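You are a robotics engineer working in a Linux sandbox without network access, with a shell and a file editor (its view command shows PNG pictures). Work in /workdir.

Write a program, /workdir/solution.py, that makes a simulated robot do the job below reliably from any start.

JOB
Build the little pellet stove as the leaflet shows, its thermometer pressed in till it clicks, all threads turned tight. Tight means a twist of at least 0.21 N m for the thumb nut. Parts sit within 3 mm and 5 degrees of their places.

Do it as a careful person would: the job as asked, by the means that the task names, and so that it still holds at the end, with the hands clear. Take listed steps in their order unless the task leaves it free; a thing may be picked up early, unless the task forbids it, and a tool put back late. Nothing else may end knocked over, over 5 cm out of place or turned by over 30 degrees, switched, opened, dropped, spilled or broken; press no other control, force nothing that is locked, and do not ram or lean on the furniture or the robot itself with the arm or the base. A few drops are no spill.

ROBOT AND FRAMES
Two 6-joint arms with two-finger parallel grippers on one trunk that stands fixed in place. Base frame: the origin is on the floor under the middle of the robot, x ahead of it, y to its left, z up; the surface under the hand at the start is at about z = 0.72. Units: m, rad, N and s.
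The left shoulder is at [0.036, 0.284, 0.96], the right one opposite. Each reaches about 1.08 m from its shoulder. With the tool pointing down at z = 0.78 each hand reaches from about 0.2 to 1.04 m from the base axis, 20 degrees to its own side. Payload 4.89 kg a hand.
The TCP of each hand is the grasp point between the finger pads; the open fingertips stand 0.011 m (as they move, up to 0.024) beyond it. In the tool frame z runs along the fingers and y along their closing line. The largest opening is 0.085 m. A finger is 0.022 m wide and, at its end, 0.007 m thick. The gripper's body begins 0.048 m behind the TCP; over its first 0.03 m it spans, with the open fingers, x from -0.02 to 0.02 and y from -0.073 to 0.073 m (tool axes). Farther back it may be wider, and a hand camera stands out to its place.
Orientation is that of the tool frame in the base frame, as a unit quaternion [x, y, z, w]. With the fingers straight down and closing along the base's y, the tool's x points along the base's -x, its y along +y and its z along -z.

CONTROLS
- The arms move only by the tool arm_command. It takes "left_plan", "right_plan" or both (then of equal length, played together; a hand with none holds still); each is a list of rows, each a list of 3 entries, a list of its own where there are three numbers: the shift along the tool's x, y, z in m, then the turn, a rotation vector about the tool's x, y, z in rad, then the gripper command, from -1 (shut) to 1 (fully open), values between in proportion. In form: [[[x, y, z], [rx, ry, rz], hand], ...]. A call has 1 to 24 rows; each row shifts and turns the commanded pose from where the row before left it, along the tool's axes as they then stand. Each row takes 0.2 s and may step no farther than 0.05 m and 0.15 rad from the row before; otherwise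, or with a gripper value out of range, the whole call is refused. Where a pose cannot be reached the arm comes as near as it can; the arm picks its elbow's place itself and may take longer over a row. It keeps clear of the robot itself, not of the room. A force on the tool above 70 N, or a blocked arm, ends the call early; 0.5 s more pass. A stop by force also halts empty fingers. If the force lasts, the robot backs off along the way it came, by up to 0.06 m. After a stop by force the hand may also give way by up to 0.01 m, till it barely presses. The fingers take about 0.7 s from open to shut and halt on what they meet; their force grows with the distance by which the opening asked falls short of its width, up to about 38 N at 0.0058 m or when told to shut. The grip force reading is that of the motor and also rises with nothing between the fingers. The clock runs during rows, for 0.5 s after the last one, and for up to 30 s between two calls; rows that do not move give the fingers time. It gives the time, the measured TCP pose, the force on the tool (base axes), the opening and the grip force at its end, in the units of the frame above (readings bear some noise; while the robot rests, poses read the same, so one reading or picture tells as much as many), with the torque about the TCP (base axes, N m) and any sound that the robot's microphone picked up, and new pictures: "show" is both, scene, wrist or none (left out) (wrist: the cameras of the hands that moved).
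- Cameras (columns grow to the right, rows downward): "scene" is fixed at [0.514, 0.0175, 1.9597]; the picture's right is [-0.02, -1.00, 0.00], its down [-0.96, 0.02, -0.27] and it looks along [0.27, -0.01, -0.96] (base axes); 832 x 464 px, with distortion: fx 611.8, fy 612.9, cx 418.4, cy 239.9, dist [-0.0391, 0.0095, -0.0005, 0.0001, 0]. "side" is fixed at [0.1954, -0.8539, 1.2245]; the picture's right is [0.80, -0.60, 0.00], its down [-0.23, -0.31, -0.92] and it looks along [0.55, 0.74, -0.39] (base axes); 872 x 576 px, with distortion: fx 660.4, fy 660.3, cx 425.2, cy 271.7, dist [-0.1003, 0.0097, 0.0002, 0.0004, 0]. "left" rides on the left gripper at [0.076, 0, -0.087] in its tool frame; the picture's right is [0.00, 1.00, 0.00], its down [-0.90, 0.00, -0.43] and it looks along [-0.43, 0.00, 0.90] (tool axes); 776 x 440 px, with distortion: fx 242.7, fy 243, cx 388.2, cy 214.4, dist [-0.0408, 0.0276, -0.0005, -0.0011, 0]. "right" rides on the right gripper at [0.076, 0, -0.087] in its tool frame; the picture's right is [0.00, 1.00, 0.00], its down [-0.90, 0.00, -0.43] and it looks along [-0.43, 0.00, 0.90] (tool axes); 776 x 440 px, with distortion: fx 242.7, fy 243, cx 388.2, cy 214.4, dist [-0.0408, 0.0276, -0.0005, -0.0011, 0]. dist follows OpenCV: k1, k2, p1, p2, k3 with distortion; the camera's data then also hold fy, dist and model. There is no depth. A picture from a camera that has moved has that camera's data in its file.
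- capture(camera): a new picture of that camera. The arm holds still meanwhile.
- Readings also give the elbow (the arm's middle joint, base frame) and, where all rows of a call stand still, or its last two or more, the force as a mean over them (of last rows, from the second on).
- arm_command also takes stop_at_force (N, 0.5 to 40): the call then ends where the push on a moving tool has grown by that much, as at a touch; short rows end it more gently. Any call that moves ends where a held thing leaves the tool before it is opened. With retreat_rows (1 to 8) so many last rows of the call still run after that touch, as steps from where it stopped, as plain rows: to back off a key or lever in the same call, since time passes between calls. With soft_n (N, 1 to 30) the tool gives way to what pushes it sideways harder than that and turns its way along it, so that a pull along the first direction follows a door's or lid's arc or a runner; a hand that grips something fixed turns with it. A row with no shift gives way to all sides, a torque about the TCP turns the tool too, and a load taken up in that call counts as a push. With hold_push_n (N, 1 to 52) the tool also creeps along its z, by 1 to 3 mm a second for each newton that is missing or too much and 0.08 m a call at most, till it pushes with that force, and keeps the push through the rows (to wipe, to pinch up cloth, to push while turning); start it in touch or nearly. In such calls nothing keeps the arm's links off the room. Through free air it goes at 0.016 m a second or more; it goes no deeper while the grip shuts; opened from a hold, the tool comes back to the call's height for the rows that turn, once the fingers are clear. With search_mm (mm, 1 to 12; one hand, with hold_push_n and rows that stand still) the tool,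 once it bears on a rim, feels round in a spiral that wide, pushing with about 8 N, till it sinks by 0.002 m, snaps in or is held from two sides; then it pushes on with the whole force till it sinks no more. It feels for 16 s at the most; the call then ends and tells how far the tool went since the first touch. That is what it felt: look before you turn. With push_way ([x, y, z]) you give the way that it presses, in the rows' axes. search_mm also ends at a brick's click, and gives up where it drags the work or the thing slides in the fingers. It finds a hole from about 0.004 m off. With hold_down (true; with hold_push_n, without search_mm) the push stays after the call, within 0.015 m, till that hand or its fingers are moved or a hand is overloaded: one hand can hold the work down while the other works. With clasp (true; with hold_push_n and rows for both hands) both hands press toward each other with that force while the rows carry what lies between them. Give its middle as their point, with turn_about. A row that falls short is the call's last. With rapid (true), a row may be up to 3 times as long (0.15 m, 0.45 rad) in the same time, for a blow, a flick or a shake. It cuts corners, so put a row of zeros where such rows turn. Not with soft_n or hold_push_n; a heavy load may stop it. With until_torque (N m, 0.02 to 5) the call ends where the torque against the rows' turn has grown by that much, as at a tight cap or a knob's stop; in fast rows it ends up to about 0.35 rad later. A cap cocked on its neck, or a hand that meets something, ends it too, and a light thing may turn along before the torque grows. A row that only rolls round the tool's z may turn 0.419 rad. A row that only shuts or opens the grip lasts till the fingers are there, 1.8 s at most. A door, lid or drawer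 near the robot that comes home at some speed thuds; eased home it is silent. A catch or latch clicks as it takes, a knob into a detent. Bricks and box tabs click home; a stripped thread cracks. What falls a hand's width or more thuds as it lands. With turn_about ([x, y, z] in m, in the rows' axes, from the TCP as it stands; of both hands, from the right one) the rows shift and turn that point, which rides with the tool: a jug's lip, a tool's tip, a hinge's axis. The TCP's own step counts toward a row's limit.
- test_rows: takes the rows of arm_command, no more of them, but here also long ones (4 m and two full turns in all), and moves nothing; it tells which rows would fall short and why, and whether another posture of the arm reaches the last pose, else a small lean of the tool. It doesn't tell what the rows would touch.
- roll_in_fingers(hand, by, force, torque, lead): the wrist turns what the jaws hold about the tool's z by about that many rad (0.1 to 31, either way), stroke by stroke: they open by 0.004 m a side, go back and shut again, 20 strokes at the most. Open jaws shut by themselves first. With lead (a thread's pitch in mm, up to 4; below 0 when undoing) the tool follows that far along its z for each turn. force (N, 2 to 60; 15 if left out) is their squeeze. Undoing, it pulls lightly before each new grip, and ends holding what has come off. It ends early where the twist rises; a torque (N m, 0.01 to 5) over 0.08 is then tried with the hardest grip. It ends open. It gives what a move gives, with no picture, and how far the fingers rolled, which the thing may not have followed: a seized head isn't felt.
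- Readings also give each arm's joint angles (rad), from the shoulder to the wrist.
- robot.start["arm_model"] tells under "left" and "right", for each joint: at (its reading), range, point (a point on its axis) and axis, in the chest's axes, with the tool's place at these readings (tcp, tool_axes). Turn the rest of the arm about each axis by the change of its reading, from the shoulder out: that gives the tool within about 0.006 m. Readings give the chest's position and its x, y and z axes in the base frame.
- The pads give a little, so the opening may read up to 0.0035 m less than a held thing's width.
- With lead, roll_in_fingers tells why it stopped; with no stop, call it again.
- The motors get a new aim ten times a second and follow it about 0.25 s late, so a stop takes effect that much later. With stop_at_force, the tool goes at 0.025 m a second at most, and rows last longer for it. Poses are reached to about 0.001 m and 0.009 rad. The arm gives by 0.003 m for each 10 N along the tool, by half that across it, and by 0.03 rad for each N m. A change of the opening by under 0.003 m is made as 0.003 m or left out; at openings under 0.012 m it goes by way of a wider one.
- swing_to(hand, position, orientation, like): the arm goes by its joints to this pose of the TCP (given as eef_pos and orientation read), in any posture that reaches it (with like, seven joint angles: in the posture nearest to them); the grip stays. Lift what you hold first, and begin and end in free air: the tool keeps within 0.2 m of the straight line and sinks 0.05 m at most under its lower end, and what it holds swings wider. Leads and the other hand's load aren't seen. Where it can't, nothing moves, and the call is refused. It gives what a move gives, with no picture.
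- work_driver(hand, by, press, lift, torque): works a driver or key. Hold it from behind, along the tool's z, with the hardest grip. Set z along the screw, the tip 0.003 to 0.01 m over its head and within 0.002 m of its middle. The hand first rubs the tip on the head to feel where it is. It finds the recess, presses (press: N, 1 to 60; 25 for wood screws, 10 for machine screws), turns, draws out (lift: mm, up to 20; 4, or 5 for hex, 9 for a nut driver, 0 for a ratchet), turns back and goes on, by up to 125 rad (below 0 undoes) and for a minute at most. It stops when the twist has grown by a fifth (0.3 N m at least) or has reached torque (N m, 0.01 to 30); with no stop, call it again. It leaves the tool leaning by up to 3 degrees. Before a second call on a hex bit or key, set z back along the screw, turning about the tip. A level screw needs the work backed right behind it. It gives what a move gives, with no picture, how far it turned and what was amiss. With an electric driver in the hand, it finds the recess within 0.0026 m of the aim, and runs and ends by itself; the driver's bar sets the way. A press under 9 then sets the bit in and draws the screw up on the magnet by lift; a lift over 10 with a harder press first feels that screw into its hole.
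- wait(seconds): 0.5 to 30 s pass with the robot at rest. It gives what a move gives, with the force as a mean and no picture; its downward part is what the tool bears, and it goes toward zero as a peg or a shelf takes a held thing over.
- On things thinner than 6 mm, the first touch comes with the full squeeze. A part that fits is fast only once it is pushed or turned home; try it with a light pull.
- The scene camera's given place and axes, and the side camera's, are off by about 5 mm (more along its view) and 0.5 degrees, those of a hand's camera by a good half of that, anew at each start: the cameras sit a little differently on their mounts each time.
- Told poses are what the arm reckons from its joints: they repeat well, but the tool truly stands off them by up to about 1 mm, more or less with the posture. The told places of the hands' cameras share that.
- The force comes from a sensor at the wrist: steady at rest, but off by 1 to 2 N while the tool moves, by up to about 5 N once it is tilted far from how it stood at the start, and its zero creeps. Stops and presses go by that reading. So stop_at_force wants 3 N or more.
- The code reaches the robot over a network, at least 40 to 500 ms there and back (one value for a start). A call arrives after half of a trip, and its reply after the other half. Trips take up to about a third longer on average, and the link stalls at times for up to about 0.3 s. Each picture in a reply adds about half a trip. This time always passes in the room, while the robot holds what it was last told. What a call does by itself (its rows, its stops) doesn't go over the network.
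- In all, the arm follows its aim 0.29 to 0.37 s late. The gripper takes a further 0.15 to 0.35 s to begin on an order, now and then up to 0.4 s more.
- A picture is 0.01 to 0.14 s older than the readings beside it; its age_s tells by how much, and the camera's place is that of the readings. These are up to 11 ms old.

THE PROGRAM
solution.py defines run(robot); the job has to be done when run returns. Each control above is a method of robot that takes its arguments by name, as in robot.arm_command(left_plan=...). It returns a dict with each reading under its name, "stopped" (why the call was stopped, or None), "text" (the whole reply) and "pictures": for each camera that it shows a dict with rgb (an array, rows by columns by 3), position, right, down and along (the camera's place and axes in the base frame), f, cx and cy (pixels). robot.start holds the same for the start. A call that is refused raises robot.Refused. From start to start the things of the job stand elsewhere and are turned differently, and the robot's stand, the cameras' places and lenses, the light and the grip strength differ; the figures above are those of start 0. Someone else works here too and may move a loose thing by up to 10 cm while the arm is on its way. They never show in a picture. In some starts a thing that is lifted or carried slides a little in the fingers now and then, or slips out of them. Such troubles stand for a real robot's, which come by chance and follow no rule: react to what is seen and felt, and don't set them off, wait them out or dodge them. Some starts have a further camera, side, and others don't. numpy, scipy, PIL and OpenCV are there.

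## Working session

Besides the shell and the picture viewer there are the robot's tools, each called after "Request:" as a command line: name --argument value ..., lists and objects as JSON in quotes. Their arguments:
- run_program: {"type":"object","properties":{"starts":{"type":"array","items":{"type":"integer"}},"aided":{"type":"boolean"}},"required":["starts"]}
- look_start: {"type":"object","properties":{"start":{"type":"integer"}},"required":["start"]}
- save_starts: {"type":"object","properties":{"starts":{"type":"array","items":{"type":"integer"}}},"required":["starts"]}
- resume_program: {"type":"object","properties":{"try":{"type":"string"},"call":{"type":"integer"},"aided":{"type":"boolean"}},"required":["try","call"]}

Start 0 reads:
time: 0.0
left_eef_pos: [0.6126, 0.1856, 1.0284]
left_orientation: [0.0, 1.0, 0.0, 0.0]
left_contact_force: [0.0, 0.0, 0.0]
left_moment: [0.0, 0.0, 0.0]
left_gripper_width: 0.0851
left_grasp_force: 0.0
left_joint angles: [0.176, 0.253, 0.0, 1.578, 1.831, 1.571, 0.176]
left_elbow: [0.164, 0.394, 1.3709]
right_eef_pos: [0.5734, -0.3569, 1.0198]
right_orientation: [0.001, 1.0, 0.0, 0.001]
right_contact_force: [0.0, 0.0, 0.0]
right_moment: [0.0, 0.0, 0.0]
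right_gripper_width: 0.0851
right_grasp_force: 0.1
right_joint angles: [-0.14, 0.063, 0.0, 1.826, 1.89, 1.571, -0.138]
right_elbow: [0.088, -0.417, 1.3839]
chest position: [-0.0001, -0.0001, 0.9602]
chest axes: [[1.0, 0.0, 0.0], [0.0, 1.0, 0.0], [0.0, 0.0, 1.0]]
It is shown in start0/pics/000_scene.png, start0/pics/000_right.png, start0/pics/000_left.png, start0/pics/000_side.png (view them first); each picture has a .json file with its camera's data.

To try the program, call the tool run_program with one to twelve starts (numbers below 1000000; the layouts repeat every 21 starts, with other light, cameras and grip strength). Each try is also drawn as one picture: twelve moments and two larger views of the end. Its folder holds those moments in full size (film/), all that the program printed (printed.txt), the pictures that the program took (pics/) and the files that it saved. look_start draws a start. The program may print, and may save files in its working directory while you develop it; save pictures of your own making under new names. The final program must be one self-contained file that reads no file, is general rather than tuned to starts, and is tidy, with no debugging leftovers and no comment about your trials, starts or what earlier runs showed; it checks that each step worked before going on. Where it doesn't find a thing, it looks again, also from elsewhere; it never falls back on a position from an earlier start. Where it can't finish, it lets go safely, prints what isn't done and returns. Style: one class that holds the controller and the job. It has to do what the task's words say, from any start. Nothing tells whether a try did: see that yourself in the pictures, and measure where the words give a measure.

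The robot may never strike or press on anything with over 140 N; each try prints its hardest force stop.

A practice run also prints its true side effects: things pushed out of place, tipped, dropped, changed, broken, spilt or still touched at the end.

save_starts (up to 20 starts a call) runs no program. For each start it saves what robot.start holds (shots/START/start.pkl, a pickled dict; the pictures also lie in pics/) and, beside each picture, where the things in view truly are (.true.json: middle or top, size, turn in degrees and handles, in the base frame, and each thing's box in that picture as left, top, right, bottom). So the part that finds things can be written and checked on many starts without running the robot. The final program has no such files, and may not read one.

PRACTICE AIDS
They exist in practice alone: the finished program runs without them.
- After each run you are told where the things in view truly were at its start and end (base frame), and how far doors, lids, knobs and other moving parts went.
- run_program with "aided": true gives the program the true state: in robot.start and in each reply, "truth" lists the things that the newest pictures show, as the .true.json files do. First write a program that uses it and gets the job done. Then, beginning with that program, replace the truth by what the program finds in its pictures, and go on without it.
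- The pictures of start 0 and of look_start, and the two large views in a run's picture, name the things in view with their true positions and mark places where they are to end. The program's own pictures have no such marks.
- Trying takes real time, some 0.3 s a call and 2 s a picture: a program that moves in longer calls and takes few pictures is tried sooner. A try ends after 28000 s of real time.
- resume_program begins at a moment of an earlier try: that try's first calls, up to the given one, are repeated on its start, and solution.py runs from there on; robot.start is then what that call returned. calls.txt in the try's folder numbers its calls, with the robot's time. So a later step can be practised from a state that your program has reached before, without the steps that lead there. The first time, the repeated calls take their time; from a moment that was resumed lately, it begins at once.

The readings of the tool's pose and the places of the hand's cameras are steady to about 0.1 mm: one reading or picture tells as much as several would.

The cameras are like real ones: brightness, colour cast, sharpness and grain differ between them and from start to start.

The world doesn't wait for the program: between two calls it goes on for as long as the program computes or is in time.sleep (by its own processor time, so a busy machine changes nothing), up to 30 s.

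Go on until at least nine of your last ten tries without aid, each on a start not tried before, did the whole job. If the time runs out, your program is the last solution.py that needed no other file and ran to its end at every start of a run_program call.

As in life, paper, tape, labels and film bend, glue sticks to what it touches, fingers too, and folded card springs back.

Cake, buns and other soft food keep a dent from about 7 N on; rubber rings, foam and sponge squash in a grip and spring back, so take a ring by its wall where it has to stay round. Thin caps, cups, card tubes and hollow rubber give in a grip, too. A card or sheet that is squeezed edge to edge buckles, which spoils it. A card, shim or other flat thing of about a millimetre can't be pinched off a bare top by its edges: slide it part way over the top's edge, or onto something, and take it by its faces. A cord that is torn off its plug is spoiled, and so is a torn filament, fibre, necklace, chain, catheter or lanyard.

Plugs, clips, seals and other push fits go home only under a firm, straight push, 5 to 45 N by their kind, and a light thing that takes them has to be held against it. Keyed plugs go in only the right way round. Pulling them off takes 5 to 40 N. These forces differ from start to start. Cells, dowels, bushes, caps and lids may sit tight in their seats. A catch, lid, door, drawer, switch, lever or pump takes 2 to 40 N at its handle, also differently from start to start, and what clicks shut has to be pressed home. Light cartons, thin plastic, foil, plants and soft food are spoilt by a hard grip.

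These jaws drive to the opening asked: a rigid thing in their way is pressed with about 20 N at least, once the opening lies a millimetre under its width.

```bash
cd /workdir; ls -laR . | head -50; cat start0/pics/*.json; nproc; python3 -V
```

```text
.:
total 16
drwxr-xr-x  4 agent agent 4096 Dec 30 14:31 .
drwxr-xr-x 22 root  root  4096 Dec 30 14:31 ..
drwxr-xr-x  2 agent agent 4096 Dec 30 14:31 pics
drwxr-xr-x  3 agent agent 4096 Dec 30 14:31 start0

./pics:
total 8
drwxr-xr-x 2 agent agent 4096 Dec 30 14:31 .
drwxr-xr-x 4 agent agent 4096 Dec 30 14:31 ..

./start0:
total 12
drwxr-xr-x 3 agent agent 4096 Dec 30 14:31 .
drwxr-xr-x 4 agent agent 4096 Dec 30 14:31 ..
drwxr-xr-x 2 agent agent 4096 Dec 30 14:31 pics

./start0/pics:
total 2344
drwxr-xr-x 2 agent agent   4096 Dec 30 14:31 .
drwxr-xr-x 3 agent agent   4096 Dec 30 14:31 ..
-rw-r--r-- 1 agent agent    277 Jan  1  1970 000_left.json
-rw-r--r-- 1 agent agent 525604 Jan  1  1970 000_left.png
-rw-r--r-- 1 agent agent    277 Jan  1  1970 000_right.json
-rw-r--r-- 1 agent agent 489718 Jan  1  1970 000_right.png
-rw-r--r-- 1 agent agent    275 Jan  1  1970 000_scene.json
-rw-r--r-- 1 agent agent 573790 Jan  1  1970 000_scene.png
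-rw-r--r-- 1 agent agent    276 Jan  1  1970 000_side.json
-rw-r--r-- 1 agent agent 777243 Jan  1  1970 000_side.png
{"position": [0.5367, 0.1851, 1.1149], "right": [0.0006, 1.0, -0.0001], "down": [0.9031, -0.0005, 0.4293], "along": [0.4293, -0.0003, -0.9031], "f": 242.7, "cx": 388.2, "cy": 214.4, "fy": 243.0, "dist": [-0.0408, 0.0276, -0.0005, -0.0011, 0], "model": "radial", "age_s": 0.038}{"position": [0.4979, -0.3572, 1.1064], "right": [0.0023, 1.0, -0.0002], "down": [0.9023, -0.002, 0.4311], "along": [0.4311, -0.0012, -0.9023], "f": 242.7, "cx": 388.2, "cy": 214.4, "fy": 243.0, "dist": [-0.0408, 0.0276, -0.0005, -0.0011, 0], "model": "radial", "age_s": 0.038}{"position": [0.514, 0.0175, 1.9597], "right": [-0.0186, -0.9998, 0.0], "down": [-0.963, 0.0179, -0.2688], "along": [0.2688, -0.005, -0.9632], "f": 611.8, "cx": 418.4, "cy": 239.9, "fy": 612.9, "dist": [-0.0391, 0.0095, -0.0005, 0.0001, 0], "model": "radial", "age_s": 0.112}{"position": [0.1954, -0.8539, 1.2245], "right": [0.7991, -0.6012, 0.0], "down": [-0.232, -0.3083, -0.9226], "along": [0.5547, 0.7372, -0.3858], "f": 660.4, "cx": 425.2, "cy": 271.7, "fy": 660.3, "dist": [-0.1003, 0.0097, 0.0002, 0.0004, 0], "model": "radial", "age_s": 0.101}2
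Python 3.13.15
```

View /workdir/start0/pics/000_scene.png

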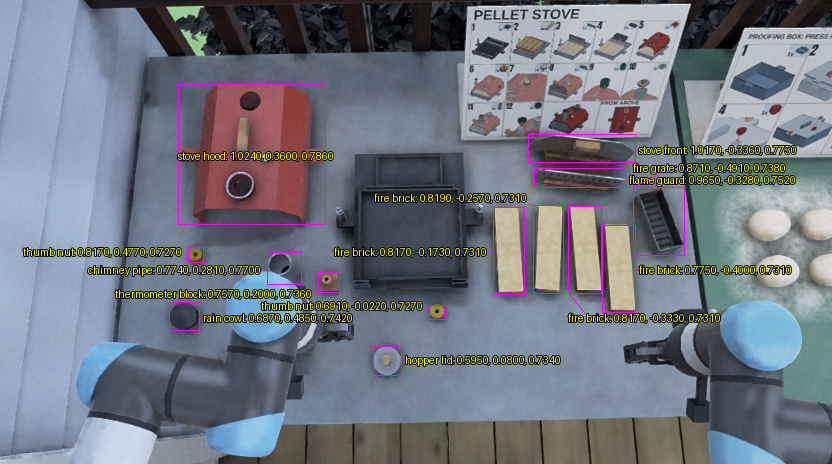

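View /workdir/start0/pics/000_right.png

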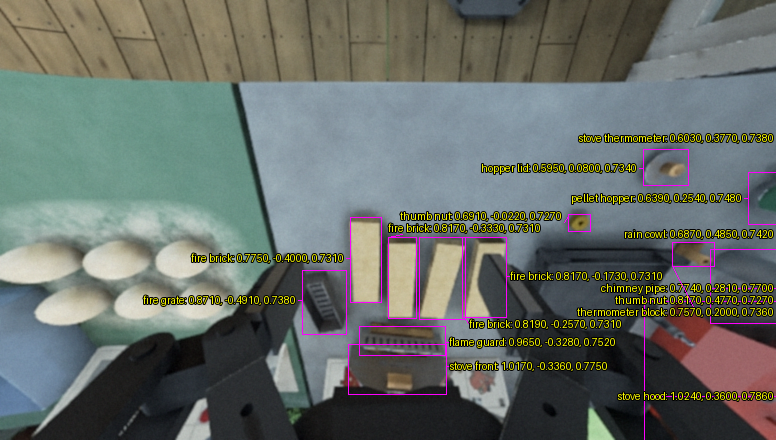

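View /workdir/start0/pics/000_left.png

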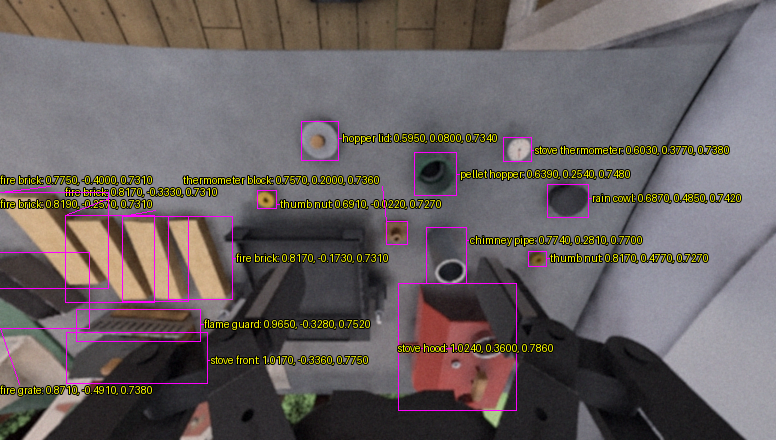

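View /workdir/start0/pics/000_side.png

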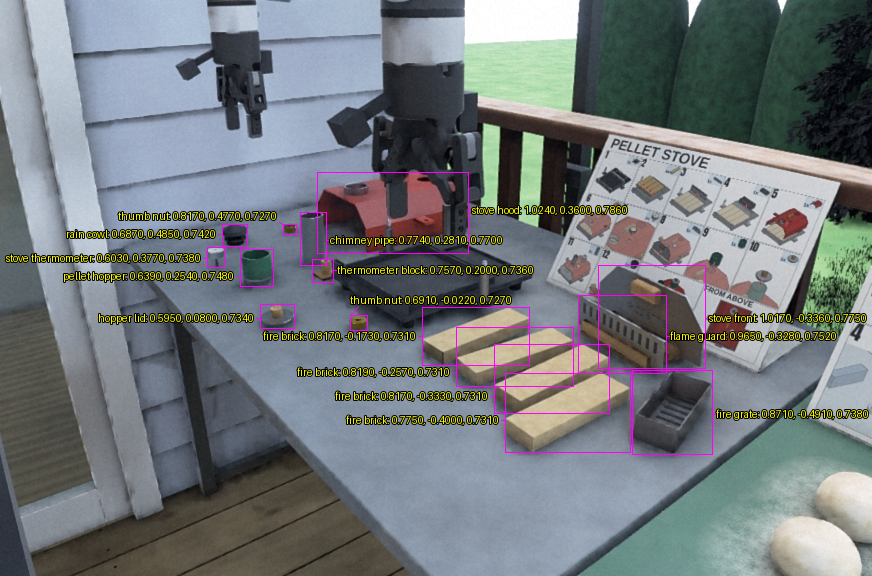

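Request:
save_starts --starts '[0,1,2,3,4,5,6,7,8,9,10,11,12,13,14,15,16,17,18,19]'

```text
shots/0: start.pkl, pics/000_scene.true.json, pics/000_right.true.json, pics/000_left.true.json, pics/000_side.true.json
shots/1: start.pkl, pics/000_scene.true.json, pics/000_right.true.json, pics/000_left.true.json, pics/000_side.true.json
shots/2: start.pkl, pics/000_scene.true.json, pics/000_right.true.json, pics/000_left.true.json, pics/000_side.true.json
shots/3: start.pkl, pics/000_scene.true.json, pics/000_right.true.json, pics/000_left.true.json, pics/000_side.true.json
shots/4: start.pkl, pics/000_scene.true.json, pics/000_right.true.json, pics/000_left.true.json, pics/000_side.true.json
shots/5: start.pkl, pics/000_scene.true.json, pics/000_right.true.json, pics/000_left.true.json, pics/000_side.true.json
shots/6: start.pkl, pics/000_scene.true.json, pics/000_right.true.json, pics/000_left.true.json, pics/000_side.true.json
shots/7: start.pkl, pics/000_scene.true.json, pics/000_right.true.json, pics/000_left.true.json, pics/000_side.true.json
shots/8: start.pkl, pics/000_scene.true.json, pics/000_right.true.json, pics/000_left.true.json, pics/000_side.true.json
shots/9: start.pkl, pics/000_scene.true.json, pics/000_right.true.json, pics/000_left.true.json, pics/000_side.true.json
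shots/10: start.pkl, pics/000_scene.true.json, pics/000_right.true.json, pics/000_left.true.json, pics/000_side.true.json
shots/11: start.pkl, pics/000_scene.true.json, pics/000_right.true.json, pics/000_left.true.json, pics/000_side.true.json
shots/12: start.pkl, pics/000_scene.true.json, pics/000_right.true.json, pics/000_left.true.json, pics/000_side.true.json
shots/13: start.pkl, pics/000_scene.true.json, pics/000_right.true.json, pics/000_left.true.json, pics/000_side.true.json
shots/14: start.pkl, pics/000_scene.true.json, pics/000_right.true.json, pics/000_left.true.json, pics/000_side.true.json
shots/15: start.pkl, pics/000_scene.true.json, pics/000_right.true.json, pics/000_left.true.json, pics/000_side.true.json
shots/16: start.pkl, pics/000_scene.true.json, pics/000_right.true.json, pics/000_left.true.json, pics/000_side.true.json
shots/17: start.pkl, pics/000_scene.true.json, pics/000_right.true.json, pics/000_left.true.json, pics/000_side.true.json
shots/18: start.pkl, pics/000_scene.true.json, pics/000_right.true.json, pics/000_left.true.json, pics/000_side.true.json
shots/19: start.pkl, pics/000_scene.true.json, pics/000_right.true.json, pics/000_left.true.json, pics/000_side.true.json
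```

```bash
cd /workdir; ls shots/0 shots/0/pics; python3 -c "
import json,pickle
seen={}
for c in ['scene','left','right','side']:
    d=json.load(open(f'shots/0/pics/000_{c}.true.json'))
    if c=='scene': print(type(d), d.keys() if isinstance(d,dict) else '')
    L=d if isinstance(d,list) else d.get('things',d)
    for t in L:
        k=json.dumps({a:b for a,b in t.items() if a!='box'})
        if k not in seen: seen[k]=1; print(k)
s=pickle.load(open('shots/0/start.pkl','rb'))
print(s.keys()); print(s['arm_model']); print(s['text'] if 'text' in s else '')
"; pip list 2>/dev/null; free -g
```

```text
shots/0:
pics
start.pkl

shots/0/pics:
000_left.json
000_left.png
000_left.true.json
000_right.json
000_right.png
000_right.true.json
000_scene.json
000_scene.png
000_scene.true.json
000_side.json
000_side.png
000_side.true.json
<class 'dict'> dict_keys(['time_s', 'things'])
{"name": "fire brick", "centre": [0.817, -0.173, 0.731], "size": [0.05, 0.18, 0.022], "yaw": -90.0, "tilt": 0, "foot_top_z": [0.72, 0.742]}
{"name": "fire brick", "centre": [0.819, -0.257, 0.731], "size": [0.05, 0.18, 0.022], "yaw": -96.0, "tilt": 0, "foot_top_z": [0.72, 0.742]}
{"name": "fire brick", "centre": [0.817, -0.333, 0.731], "size": [0.05, 0.18, 0.022], "yaw": -90.0, "tilt": 0, "foot_top_z": [0.72, 0.742]}
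{"name": "fire brick", "centre": [0.775, -0.4, 0.731], "size": [0.05, 0.18, 0.022], "yaw": -91.0, "tilt": 0, "foot_top_z": [0.72, 0.742]}
{"name": "flame guard", "centre": [0.965, -0.328, 0.752], "size": [0.18, 0.003, 0.052], "yaw": -98.0, "tilt": 3, "foot_top_z": [0.726, 0.778]}
{"name": "stove front", "centre": [1.017, -0.336, 0.775], "size": [0.216, 0.019, 0.1], "yaw": -98.0, "tilt": 4, "foot_top_z": [0.725, 0.826]}
{"name": "fire grate", "centre": [0.871, -0.491, 0.738], "size": [0.13, 0.056, 0.036], "yaw": 14.0, "tilt": 0, "foot_top_z": [0.72, 0.756]}
{"name": "stove hood", "centre": [1.024, 0.36, 0.786], "size": [0.306, 0.275, 0.132], "yaw": -91.0, "tilt": 0, "foot_top_z": [0.72, 0.852]}
{"name": "chimney pipe", "centre": [0.774, 0.281, 0.77], "size": [0.046, 0.046, 0.1], "yaw": -75.0, "tilt": 0, "foot_top_z": [0.72, 0.82]}
{"name": "rain cowl", "centre": [0.687, 0.485, 0.742], "size": [0.054, 0.054, 0.045], "yaw": -160.0, "tilt": 0, "foot_top_z": [0.72, 0.765]}
{"name": "pellet hopper", "centre": [0.639, 0.254, 0.748], "size": [0.056, 0.056, 0.057], "yaw": -155.0, "tilt": 0, "foot_top_z": [0.72, 0.777]}
{"name": "hopper lid", "centre": [0.595, 0.08, 0.734], "size": [0.056, 0.056, 0.028], "yaw": -39.0, "tilt": 0, "foot_top_z": [0.72, 0.748]}
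{"name": "thumb nut", "centre": [0.691, -0.022, 0.727], "size": [0.028, 0.028, 0.015], "yaw": 91.0, "tilt": 0, "foot_top_z": [0.72, 0.735]}
{"name": "thumb nut", "centre": [0.817, 0.477, 0.727], "size": [0.028, 0.028, 0.015], "yaw": -96.0, "tilt": 0, "foot_top_z": [0.72, 0.735]}
{"name": "stove thermometer", "centre": [0.603, 0.377, 0.738], "size": [0.034, 0.034, 0.037], "yaw": 145.0, "tilt": 0, "foot_top_z": [0.72, 0.757]}
{"name": "thermometer block", "centre": [0.757, 0.2, 0.736], "size": [0.04, 0.04, 0.032], "yaw": -90.0, "tilt": 0, "foot_top_z": [0.72, 0.752]}
dict_keys(['stopped', 'text', 'time', 'left_eef_pos', 'left_orientation', 'left_contact_force', 'left_moment', 'left_gripper_width', 'left_grasp_force', 'left_joint angles', 'left_elbow', 'right_eef_pos', 'right_orientation', 'right_contact_force', 'right_moment', 'right_gripper_width', 'right_grasp_force', 'right_joint angles', 'right_elbow', 'chest position', 'chest axes', 'pictures', 'arm_model'])
{'left': {'at': [0.17575, 0.25307, 0.0, 1.57813, 1.83068, 1.5701, 0.17593], 'range': [[-2.96706, 2.96706], [-1.65806, 1.95477], [0.0, 0.0], [0.03491, 2.86234], [-1.15192, 4.76475], [-2.96706, 2.96706], [-3.05433, 3.05433]], 'point': [[0.06, 0.42, 0.0], [0.0359, 0.2841, 0.0], [0.0359, 0.2841, 0.0], [0.1635, 0.3945, 0.4115], [0.5365, 0.3282, 0.3105], [0.5143, 0.2032, 0.3105], [0.6127, 0.1857, 0.2105]], 'axis': [[0.0, 0.0, -1.0], [0.1749, 0.9846, 0.0], [0.0, 0.0, 0.0], [0.1749, 0.9846, 0.0], [-0.1749, -0.9846, 0.0], [0.9846, -0.1749, -0.0005], [0.0006, 0.0005, 1.0]], 'slides': [False, False, False, False, False, False, False], 'tcp': [0.6126, 0.1856, 0.0684], 'tool_axes': [[-1.0, -0.0001, 0.0006], [-0.0001, 1.0, -0.0005], [-0.0006, -0.0005, -1.0]]}, 'right': {'at': [-0.13963, 0.06318, 0.0, 1.82509, 1.88932, 1.57115,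 -0.13788], 'range': [[-2.96706, 2.96706], [-1.65806, 1.95477], [0.0, 0.0], [0.03491, 2.86234], [-1.15192, 4.76475], [-2.96706, 2.96706], [-3.05433, 3.05433]], 'point': [[0.06, -0.42, 0.0], [0.0792, -0.2833, 0.0], [0.0792, -0.2833, 0.0], [0.0876, -0.4168, 0.4242], [0.4563, -0.4686, 0.3018], [0.474, -0.3429, 0.3018], [0.5731, -0.3568, 0.2019]], 'axis': [[0.0, 0.0, 1.0], [0.1391, 0.9903, 0.0], [0.0, 0.0, 0.0], [0.1391, 0.9903, 0.0], [-0.1391, -0.9903, 0.0], [-0.9903, 0.1391, -0.001], [0.001, -0.0006, -1.0]], 'slides': [False, False, False, False, False, False, False], 'tcp': [0.5733, -0.3569, 0.0598], 'tool_axes': [[-1.0, 0.0017, -0.001], [0.0017, 1.0, -0.0006], [0.001, -0.0006, -1.0]]}}
time: 0.0
left_eef_pos: [0.6126, 0.1856, 1.0284]
left_orientation: [0.0, 1.0, 0.0, 0.0]
left_contact_force: [0.0, 0.0, 0.0]
left_moment: [0.0, 0.0, 0.0]
left_gripper_width: 0.0851
left_grasp_force: 0.0
left_joint angles: [0.176, 0.253, 0.0, 1.578, 1.831, 1.571, 0.176]
left_elbow: [0.164, 0.394, 1.3709]
right_eef_pos: [0.5734, -0.3569, 1.0198]
right_orientation: [0.001, 1.0, 0.0, 0.001]
right_contact_force: [0.0, 0.0, 0.0]
right_moment: [0.0, 0.0, 0.0]
right_gripper_width: 0.0851
right_grasp_force: 0.1
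right_joint angles: [-0.14, 0.063, 0.0, 1.826, 1.89, 1.571, -0.138]
right_elbow: [0.088, -0.417, 1.3839]
chest position: [-0.0001, -0.0001, 0.9602]
chest axes: [[1.0, 0.0, 0.0], [0.0, 1.0, 0.0], [0.0, 0.0, 1.0]]
               total        used        free      shared  buff/cache   available
Mem:               3           0           3           0           0           3
Swap:              0           0           0
```

```bash
cd /workdir; mkdir -p tmp; cat > mont.py <<'E'
import sys,cv2,numpy as np
def mont(files,out,cols=2,scale=1.0,crop=None):
    ims=[]
    for f in files:
        im=cv2.imread(f) if isinstance(f,str) else f
        if im is None: continue
        if crop: im=im[crop[1]:crop[3],crop[0]:crop[2]]
        im=cv2.resize(im,None,fx=scale,fy=scale,interpolation=cv2.INTER_CUBIC if scale>1 else cv2.INTER_AREA)
        if isinstance(f,str): cv2.putText(im,f[-28:],(3,14),0,0.45,(0,255,255),1)
        ims.append(im)
    h=max(i.shape[0] for i in ims); w=max(i.shape[1] for i in ims)
    rows=(len(ims)+cols-1)//cols
    M=np.zeros((rows*h,cols*w,3),np.uint8)
    for k,i in enumerate(ims): M[(k//cols)*h:(k//cols)*h+i.shape[0],(k%cols)*w:(k%cols)*w+i.shape[1]]=i
    cv2.imwrite(out,M)
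if __name__=='__main__':
    out=sys.argv[1]; cols=int(sys.argv[2]); sc=float(sys.argv[3]); fs=sys.argv[4:]
    crop=None
    if ',' in fs[0]: crop=[int(x) for x in fs[0].split(',')]; fs=fs[1:]
    mont(fs,out,cols,sc,crop)
E
python3 mont.py tmp/a.png 2 1 shots/{1,2,3,4,5,6}/pics/000_scene.png; python3 mont.py tmp/b.png 1 4 450,0,700,150 shots/0/pics/000_scene.png; python3 -c "
import pickle
for i in range(20):
    s=pickle.load(open(f'shots/{i}/start.pkl','rb'))
    print(i,s['left_eef_pos'],s['right_eef_pos'],s['chest position'],[(k,v['rgb'].shape[:2],round(v['f'])) for k,v in s['pictures'].items()], s['pictures']['scene']['position'])
"; python3 -c "import torch" ; python3 -c "import sklearn"; python3 -c "import cv2,scipy,numpy;print(cv2.__version__,scipy.__version__,numpy.__version__)"; which gcc g++ cc; python3 -c "import numba"; python3 -c "import matplotlib"
```

```text
0 [0.6126, 0.1856, 1.0284] [0.5734, -0.3569, 1.0198] [-0.0001, -0.0001, 0.9602] [('scene', (464, 832), 612), ('right', (440, 776), 243), ('left', (440, 776), 243), ('side', (576, 872), 660)] [0.514  0.0175 1.9597]
1 [0.5952, 0.207, 1.0433] [0.5674, -0.2566, 1.0489] [-0.0, 0.0001, 0.96] [('scene', (464, 832), 427), ('right', (440, 776), 243), ('left', (440, 776), 243), ('side', (576, 872), 746)] [ 1.0388 -0.0267  1.9966]
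2 [0.651, 0.278, 1.0556] [0.5397, -0.2626, 1.0824] [0.0, -0.0001, 0.9601] [('scene', (464, 832), 455), ('right', (440, 776), 243), ('left', (440, 776), 243), ('side', (576, 872), 682)] [ 0.4218 -0.1204  2.0382]
3 [0.638, 0.3173, 1.0467] [0.5585, -0.2415, 1.0369] [0.0001, 0.0001, 0.9601] [('scene', (464, 832), 542), ('right', (440, 776), 243), ('left', (440, 776), 243), ('side', (576, 872), 671)] [1.0237 0.0431 2.0435]
4 [0.5381, 0.1571, 1.0773] [0.6764, -0.3019, 1.0113] [0.0001, -0.0001, 0.9598] [('scene', (464, 832), 419), ('right', (440, 776), 243), ('left', (440, 776), 243), ('side', (576, 872), 746)] [ 0.5811 -0.3408  1.9111]
5 [0.5266, 0.3179, 0.9769] [0.5361, -0.1633, 1.0286] [-0.0001, -0.0, 0.9602] [('scene', (464, 832), 612), ('right', (440, 776), 243), ('left', (440, 776), 243), ('side', (576, 872), 639)] [0.4696 0.1251 1.945 ]
6 [0.6195, 0.2688, 1.0455] [0.5762, -0.3497, 0.9981] [0.0001, 0.0, 0.9602] [('scene', (464, 832), 451), ('right', (440, 776), 243), ('left', (440, 776), 243), ('side', (576, 872), 632)] [ 0.4926 -0.2102  1.9493]
7 [0.6415, 0.0866, 1.0051] [0.6151, -0.4595, 1.0701] [-0.0001, -0.0, 0.9599] [('scene', (464, 832), 372), ('right', (440, 776), 243), ('left', (440, 776), 243), ('side', (576, 872), 653)] [0.9638 0.1376 2.0371]
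8 [0.6411, 0.356, 1.0172] [0.5495, -0.1094, 1.0855] [-0.0002, 0.0002, 0.9599] [('scene', (464, 832), 562), ('right', (440, 776), 243), ('left', (440, 776), 243), ('side', (576, 872), 655)] [0.3659 0.2872 2.2999]
9 [0.6143, 0.1559, 1.0261] [0.5189, -0.3579, 0.9828] [0.0, -0.0001, 0.96] [('scene', (464, 832), 404), ('right', (440, 776), 243), ('left', (440, 776), 243), ('side', (576, 872), 650)] [ 0.9689 -0.2345  1.9569]
10 [0.6315, 0.1492, 1.0499] [0.6777, -0.3461, 1.0153] [-0.0001, -0.0, 0.96] [('scene', (464, 832), 477), ('right', (440, 776), 243), ('left', (440, 776), 243), ('side', (576, 872), 746)] [1.0578 0.1611 1.9777]
11 [0.6389, 0.2174, 1.0276] [0.5425, -0.2445, 0.9855] [-0.0, -0.0, 0.9601] [('scene', (464, 832), 470), ('right', (440, 776), 243), ('left', (440, 776), 243), ('side', (576, 872), 620)] [0.7123 0.4281 2.3425]
12 [0.5597, -0.0297, 1.0761] [0.2836, -0.7617, 0.9986] [-0.0002, 0.0, 0.96] [('scene', (464, 832), 442), ('right', (440, 776), 243), ('left', (440, 776), 243), ('side', (576, 872), 603)] [ 0.4905 -0.2057  1.9336]
13 [0.6269, 0.3556, 0.9771] [0.5254, -0.1957, 1.0105] [-0.0, -0.0001, 0.9602] [('scene', (464, 832), 569), ('right', (440, 776), 243), ('left', (440, 776), 243), ('side', (576, 872), 746)] [0.3853 0.0484 1.9425]
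14 [0.5935, 0.2634, 1.0563] [0.7109, -0.3144, 0.9782] [0.0, -0.0001, 0.9602] [('scene', (464, 832), 448), ('right', (440, 776), 243), ('left', (440, 776), 243), ('side', (576, 872), 746)] [0.4665 0.4096 1.9455]
15 [0.5182, 0.2139, 1.0643] [0.611, -0.2803, 0.9891] [0.0002, -0.0, 0.9598] [('scene', (464, 832), 387), ('right', (440, 776), 243), ('left', (440, 776), 243), ('side', (576, 872), 746)] [0.9887 0.0789 2.0493]
16 [0.5272, 0.1908, 1.0826] [0.5158, -0.2191, 1.0195] [0.0001, 0.0002, 0.96] [('scene', (464, 832), 520), ('right', (440, 776), 243), ('left', (440, 776), 243), ('side', (576, 872), 670)] [0.5028 0.1641 1.9955]
17 [0.6681, 0.2464, 1.0757] [0.699, -0.2634, 1.0203] [-0.0001, -0.0, 0.9599] [('scene', (464, 832), 580), ('right', (440, 776), 243), ('left', (440, 776), 243), ('side', (576, 872), 619)] [0.2981 0.003  1.9427]
18 [0.574, 0.2032, 1.0636] [0.5966, -0.2223, 1.0163] [0.0001, -0.0, 0.9599] [('scene', (464, 832), 553), ('right', (440, 776), 243), ('left', (440, 776), 243), ('side', (576, 872), 684)] [1.     0.0128 1.9561]
19 [0.6729, 0.3415, 0.9982] [0.6464, -0.2679, 0.9891] [-0.0, 0.0, 0.9599] [('scene', (464, 832), 343), ('right', (440, 776), 243), ('left', (440, 776), 243), ('side', (576, 872), 746)] [0.9902 0.1264 2.0481]
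4.12.0 1.16.1 2.3.5Traceback (most recent call last):
  File "<string>", line 1, in <module>
    import torch
ModuleNotFoundError: No module named 'torch'
Traceback (most recent call last):
  File "<string>", line 1, in <module>
    import sklearn
ModuleNotFoundError: No module named 'sklearn'
which: no gcc in (/usr/local/sbin:/usr/local/bin:/usr/sbin:/usr/bin:/sbin:/bin)
which: no g++ in (/usr/local/sbin:/usr/local/bin:/usr/sbin:/usr/bin:/sbin:/bin)
which: no cc in (/usr/local/sbin:/usr/local/bin:/usr/sbin:/usr/bin:/sbin:/bin)
Traceback (most recent call last):
  File "<string>", line 1, in <module>
    import numba
ModuleNotFoundError: No module named 'numba'
Traceback (most recent call last):
  File "<string>", line 1, in <module>
    import matplotlib
ModuleNotFoundError: No module named 'matplotlib'
```

View /workdir/tmp/a.png

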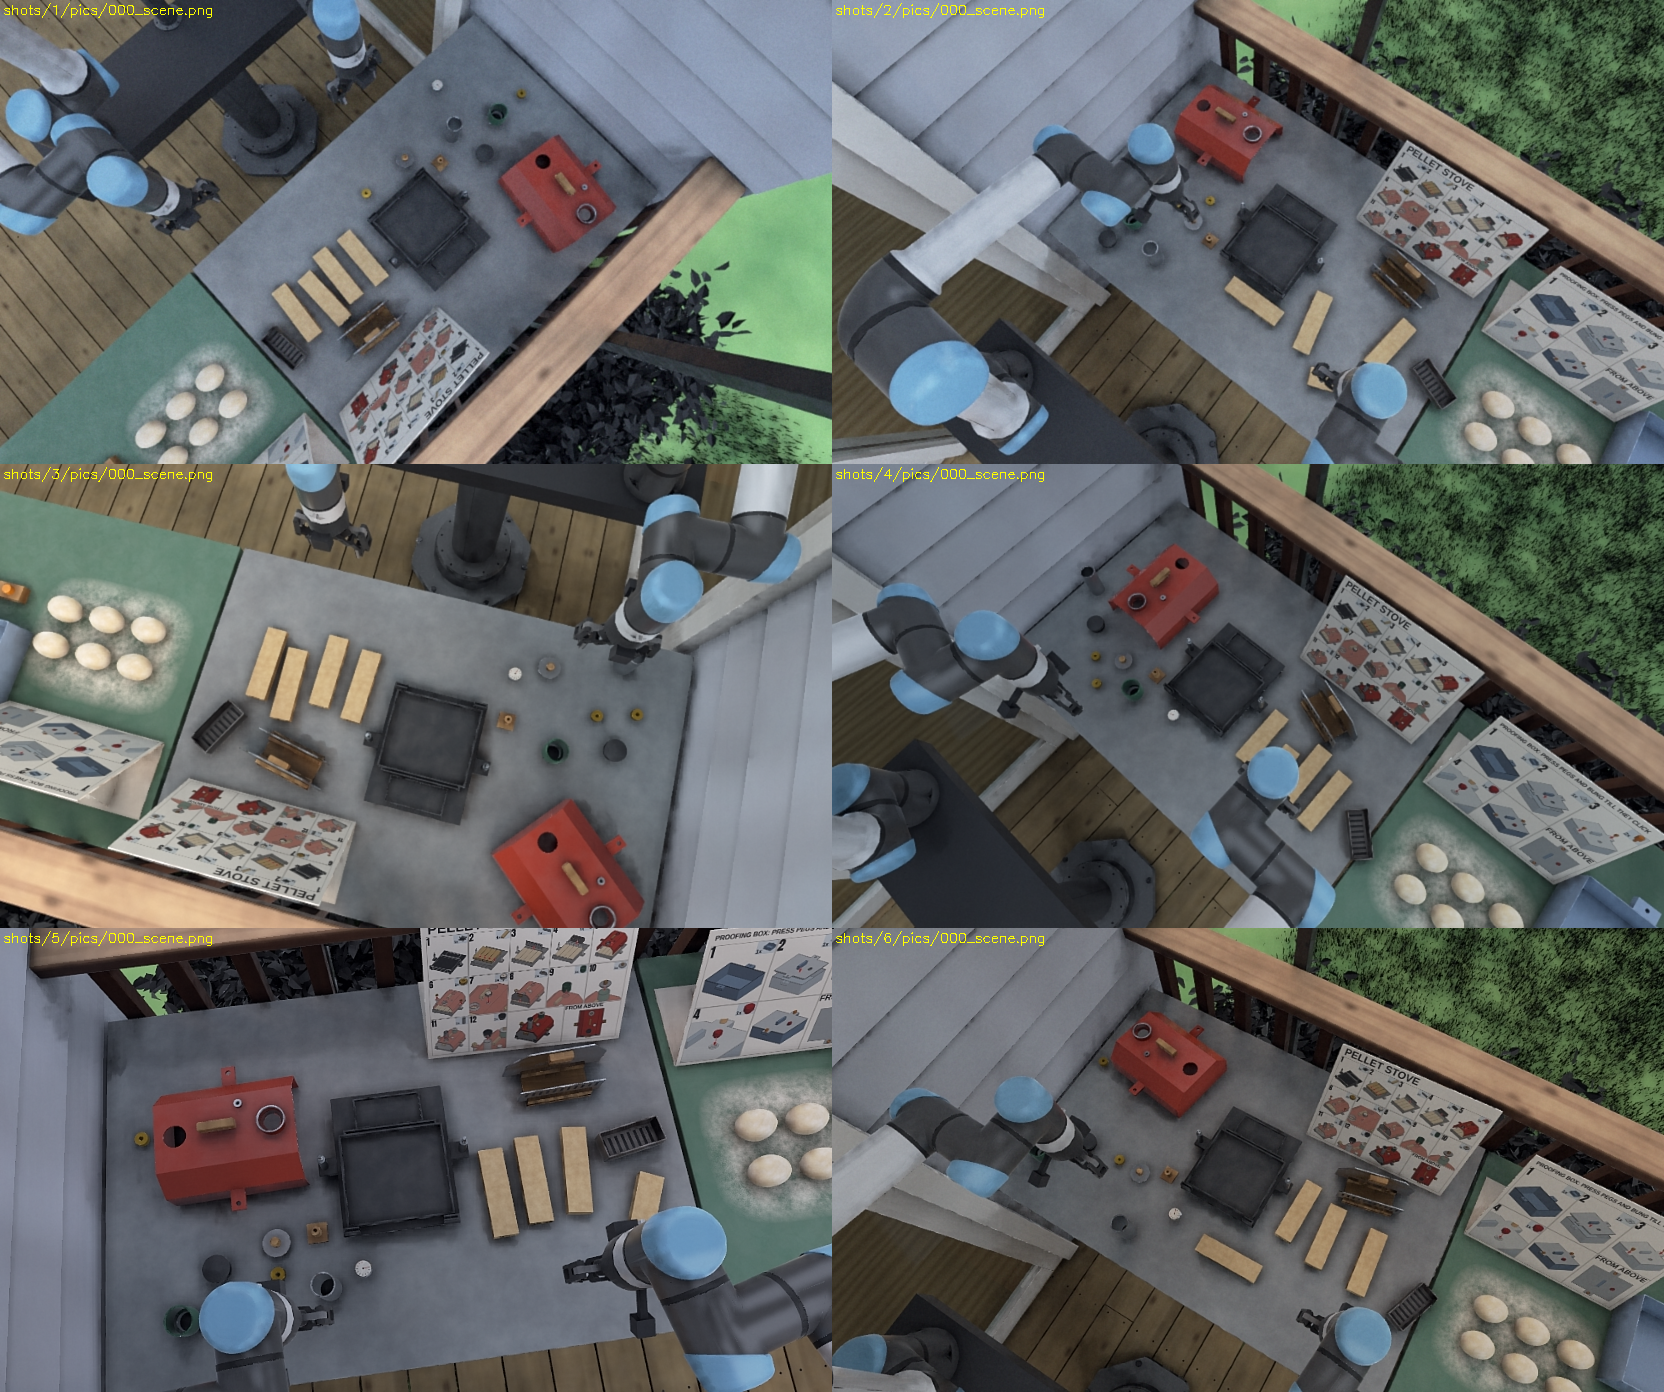

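View /workdir/tmp/b.png

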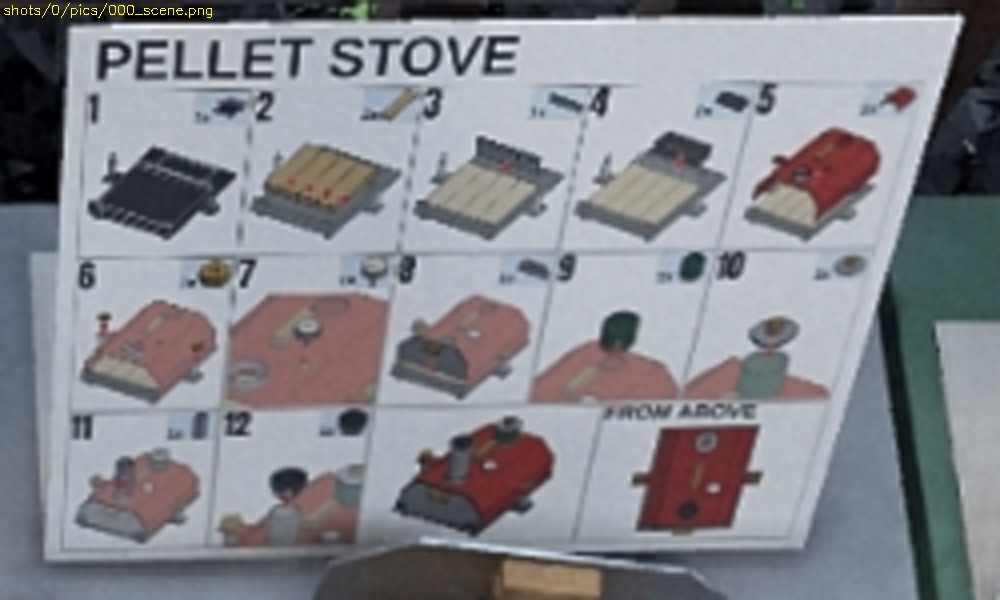

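```bash
cd /workdir; cat > truth.py <<'E'
import json,glob
def truth(i):
    out=[];seen=set()
    for f in glob.glob(f'/workdir/shots/{i}/pics/*.true.json'):
        for t in json.load(open(f))['things']:
            k=(t['name'],tuple(t['centre']))
            if k not in seen: seen.add(k); out.append(t)
    return out
E
python3 -c "
from truth import truth
import collections,numpy as np
D=collections.defaultdict(list)
for i in range(20):
    for t in truth(i): D[t['name']].append((i,t))
for n,L in D.items():
    c=np.array([t['centre'] for i,t in L])
    print(n,len(L),c.min(0),c.max(0),set(tuple(t['size']) for i,t in L), set(t['tilt'] for i,t in L), set(k for i,t in L for k in t))
for n in ['stove hood','stove front','fire grate']:
    print(n,[(i,t['centre'][:2],t['yaw']) for i,t in D[n]])
"
```

```text
fire brick 80 [ 0.085 -0.774  0.731] [0.881 0.082 0.731] {(0.05, 0.18, 0.022)} {0} {'name', 'yaw', 'size', 'tilt', 'foot_top_z', 'centre', 'box'}
flame guard 20 [ 0.394 -0.918  0.752] [ 1.018 -0.19   0.752] {(0.18, 0.003, 0.052)} {3} {'name', 'yaw', 'size', 'tilt', 'foot_top_z', 'centre', 'box'}
stove front 20 [ 0.427 -0.958  0.775] [ 1.068 -0.177  0.775] {(0.216, 0.019, 0.1)} {4} {'name', 'yaw', 'size', 'tilt', 'foot_top_z', 'centre', 'box'}
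fire grate 20 [ 0.288 -0.93   0.738] [ 0.956 -0.358  0.738] {(0.13, 0.056, 0.036)} {0} {'name', 'yaw', 'size', 'tilt', 'foot_top_z', 'centre', 'box'}
stove hood 20 [ 0.863 -0.419  0.786] [1.132 0.51  0.786] {(0.306, 0.275, 0.132)} {0} {'name', 'yaw', 'size', 'tilt', 'foot_top_z', 'centre', 'box'}
chimney pipe 20 [ 0.433 -0.197  0.77 ] [0.965 0.579 0.77 ] {(0.046, 0.046, 0.1)} {0} {'name', 'yaw', 'size', 'tilt', 'foot_top_z', 'centre', 'box'}
rain cowl 20 [ 0.52  -0.127  0.742] [0.883 0.632 0.742] {(0.054, 0.054, 0.045)} {0} {'name', 'yaw', 'size', 'tilt', 'foot_top_z', 'centre', 'box'}
pellet hopper 20 [ 0.405 -0.107  0.748] [1.053 0.635 0.748] {(0.056, 0.056, 0.057)} {0} {'name', 'yaw', 'size', 'tilt', 'foot_top_z', 'centre', 'box'}
hopper lid 20 [ 0.542 -0.207  0.734] [0.811 0.447 0.734] {(0.056, 0.056, 0.028)} {0} {'name', 'yaw', 'size', 'tilt', 'foot_top_z', 'centre', 'box'}
thumb nut 40 [ 0.557 -0.341  0.727] [1.051 0.648 0.727] {(0.028, 0.028, 0.015)} {0} {'name', 'yaw', 'size', 'tilt', 'foot_top_z', 'centre', 'box'}
stove thermometer 20 [ 0.529 -0.318  0.738] [0.904 0.563 0.738] {(0.034, 0.034, 0.037)} {0} {'name', 'yaw', 'size', 'tilt', 'foot_top_z', 'centre', 'box'}
thermometer block 17 [0.707 0.15  0.736] [0.807 0.3   0.736] {(0.04, 0.04, 0.032)} {0} {'name', 'yaw', 'size', 'tilt', 'foot_top_z', 'centre', 'box'}
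slotted block 2 [ 0.415 -0.944  0.732] [ 0.867 -0.206  0.732] {(0.14, 0.09, 0.024)} {0} {'name', 'yaw', 'size', 'tilt', 'foot_top_z', 'centre', 'box'}
stove hood [(0, [1.024, 0.36], -91.0), (1, [1.122, 0.48], 83.0), (2, [1.03, 0.426], 1.0), (3, [1.081, 0.408], 138.0), (4, [0.964, 0.365], -90.0), (5, [0.915, 0.448], 2.0), (6, [1.056, 0.39], 170.0), (7, [1.023, 0.37], -80.0), (8, [1.02, 0.464], -87.0), (9, [0.923, 0.361], -87.0), (10, [1.043, 0.384], -95.0), (11, [1.066, 0.422], -95.0), (12, [0.863, -0.419], -134.0), (13, [0.989, 0.416], -172.0), (14, [0.952, 0.404], -90.0), (15, [1.132, 0.51], -177.0), (16, [0.956, 0.427], -91.0), (17, [0.935, 0.448], 73.0), (18, [0.914, 0.415], -90.0), (19, [1.043, 0.496], 97.0)]
stove front [(0, [1.017, -0.336], -98.0), (1, [1.046, -0.194], -95.0), (2, [0.967, -0.284], -99.0), (3, [1.0, -0.289], -102.0), (4, [1.01, -0.278], -110.0), (5, [0.986, -0.231], -87.0), (6, [1.008, -0.319], -78.0), (7, [0.96, -0.298], -108.0), (8, [1.056, -0.253], -91.0), (9, [0.971, -0.284], -72.0), (10, [1.028, -0.27], -107.0), (11, [1.039, -0.286], -97.0), (12, [0.427, -0.958], -140.0), (13, [1.006, -0.25], -71.0), (14, [1.007, -0.28], -89.0), (15, [1.068, -0.177], -71.0), (16, [1.031, -0.213], -88.0), (17, [0.886, -0.208], -96.0), (18, [0.959, -0.26], -68.0), (19, [1.026, -0.227], -82.0)]
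fire grate [(0, [0.871, -0.491], 14.0), (1, [0.893, -0.414], 5.0), (2, [0.751, -0.505], -111.0), (3, [0.946, -0.474], -28.0), (4, [0.782, -0.544], -137.0), (5, [0.815, -0.359], 100.0), (6, [0.763, -0.544], -23.0), (7, [0.711, -0.563], -156.0), (8, [0.831, -0.457], -71.0), (9, [0.887, -0.52], 90.0), (10, [0.799, -0.536], -40.0), (11, [0.803, -0.476], -107.0), (12, [0.288, -0.93], 44.0), (13, [0.865, -0.498], 60.0), (14, [0.884, -0.433], -169.0), (15, [0.877, -0.358], 19.0), (16, [0.956, -0.399], 36.0), (17, [0.635, -0.46], 161.0), (18, [0.837, -0.495], 176.0), (19, [0.829, -0.426], -139.0)]
```

Request:
look_start --start 12

```text
time: 0.0
left_eef_pos: [0.5597, -0.0297, 1.0761]
left_orientation: [0.0, 1.0, 0.0, 0.0]
left_contact_force: [0.0, 0.0, 0.0]
left_moment: [0.0, 0.0, 0.0]
left_gripper_width: 0.0852
left_grasp_force: 0.0
left_joint angles: [0.532, 0.407, 0.0, 1.246, 1.653, 1.571, 0.532]
left_elbow: [0.2011, 0.329, 1.35]
right_eef_pos: [0.2836, -0.7617, 0.9986]
right_orientation: [0.0, 1.0, 0.0, 0.0]
right_contact_force: [0.0, 0.0, 0.0]
right_moment: [0.0, 0.0, 0.0]
right_gripper_width: 0.0852
right_grasp_force: 0.1
right_joint angles: [-1.325, -0.194, 0.0, 2.119, 1.927, 1.571, -1.325]
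right_elbow: [0.0469, -0.3389, 1.3769]
chest position: [-0.0002, 0.0, 0.96]
chest axes: [[1.0, 0.0, 0.0], [0.0, 1.0, 0.0], [0.0, 0.0, 1.0]]
pictures: runs/002_start12/pics/000_scene.png, runs/002_start12/pics/000_right.png, runs/002_start12/pics/000_left.png, runs/002_start12/pics/000_side.png
```

```bash
cd /workdir; python3 mont.py tmp/a.png 2 0.9 runs/002_start12/pics/000_{scene,side}.png;  python3 mont.py tmp/b.png 3 0.62 shots/{7,8,9,10,11,13,14,15,16,17,18,19}/pics/000_scene.png
```

```text
(no output)
```

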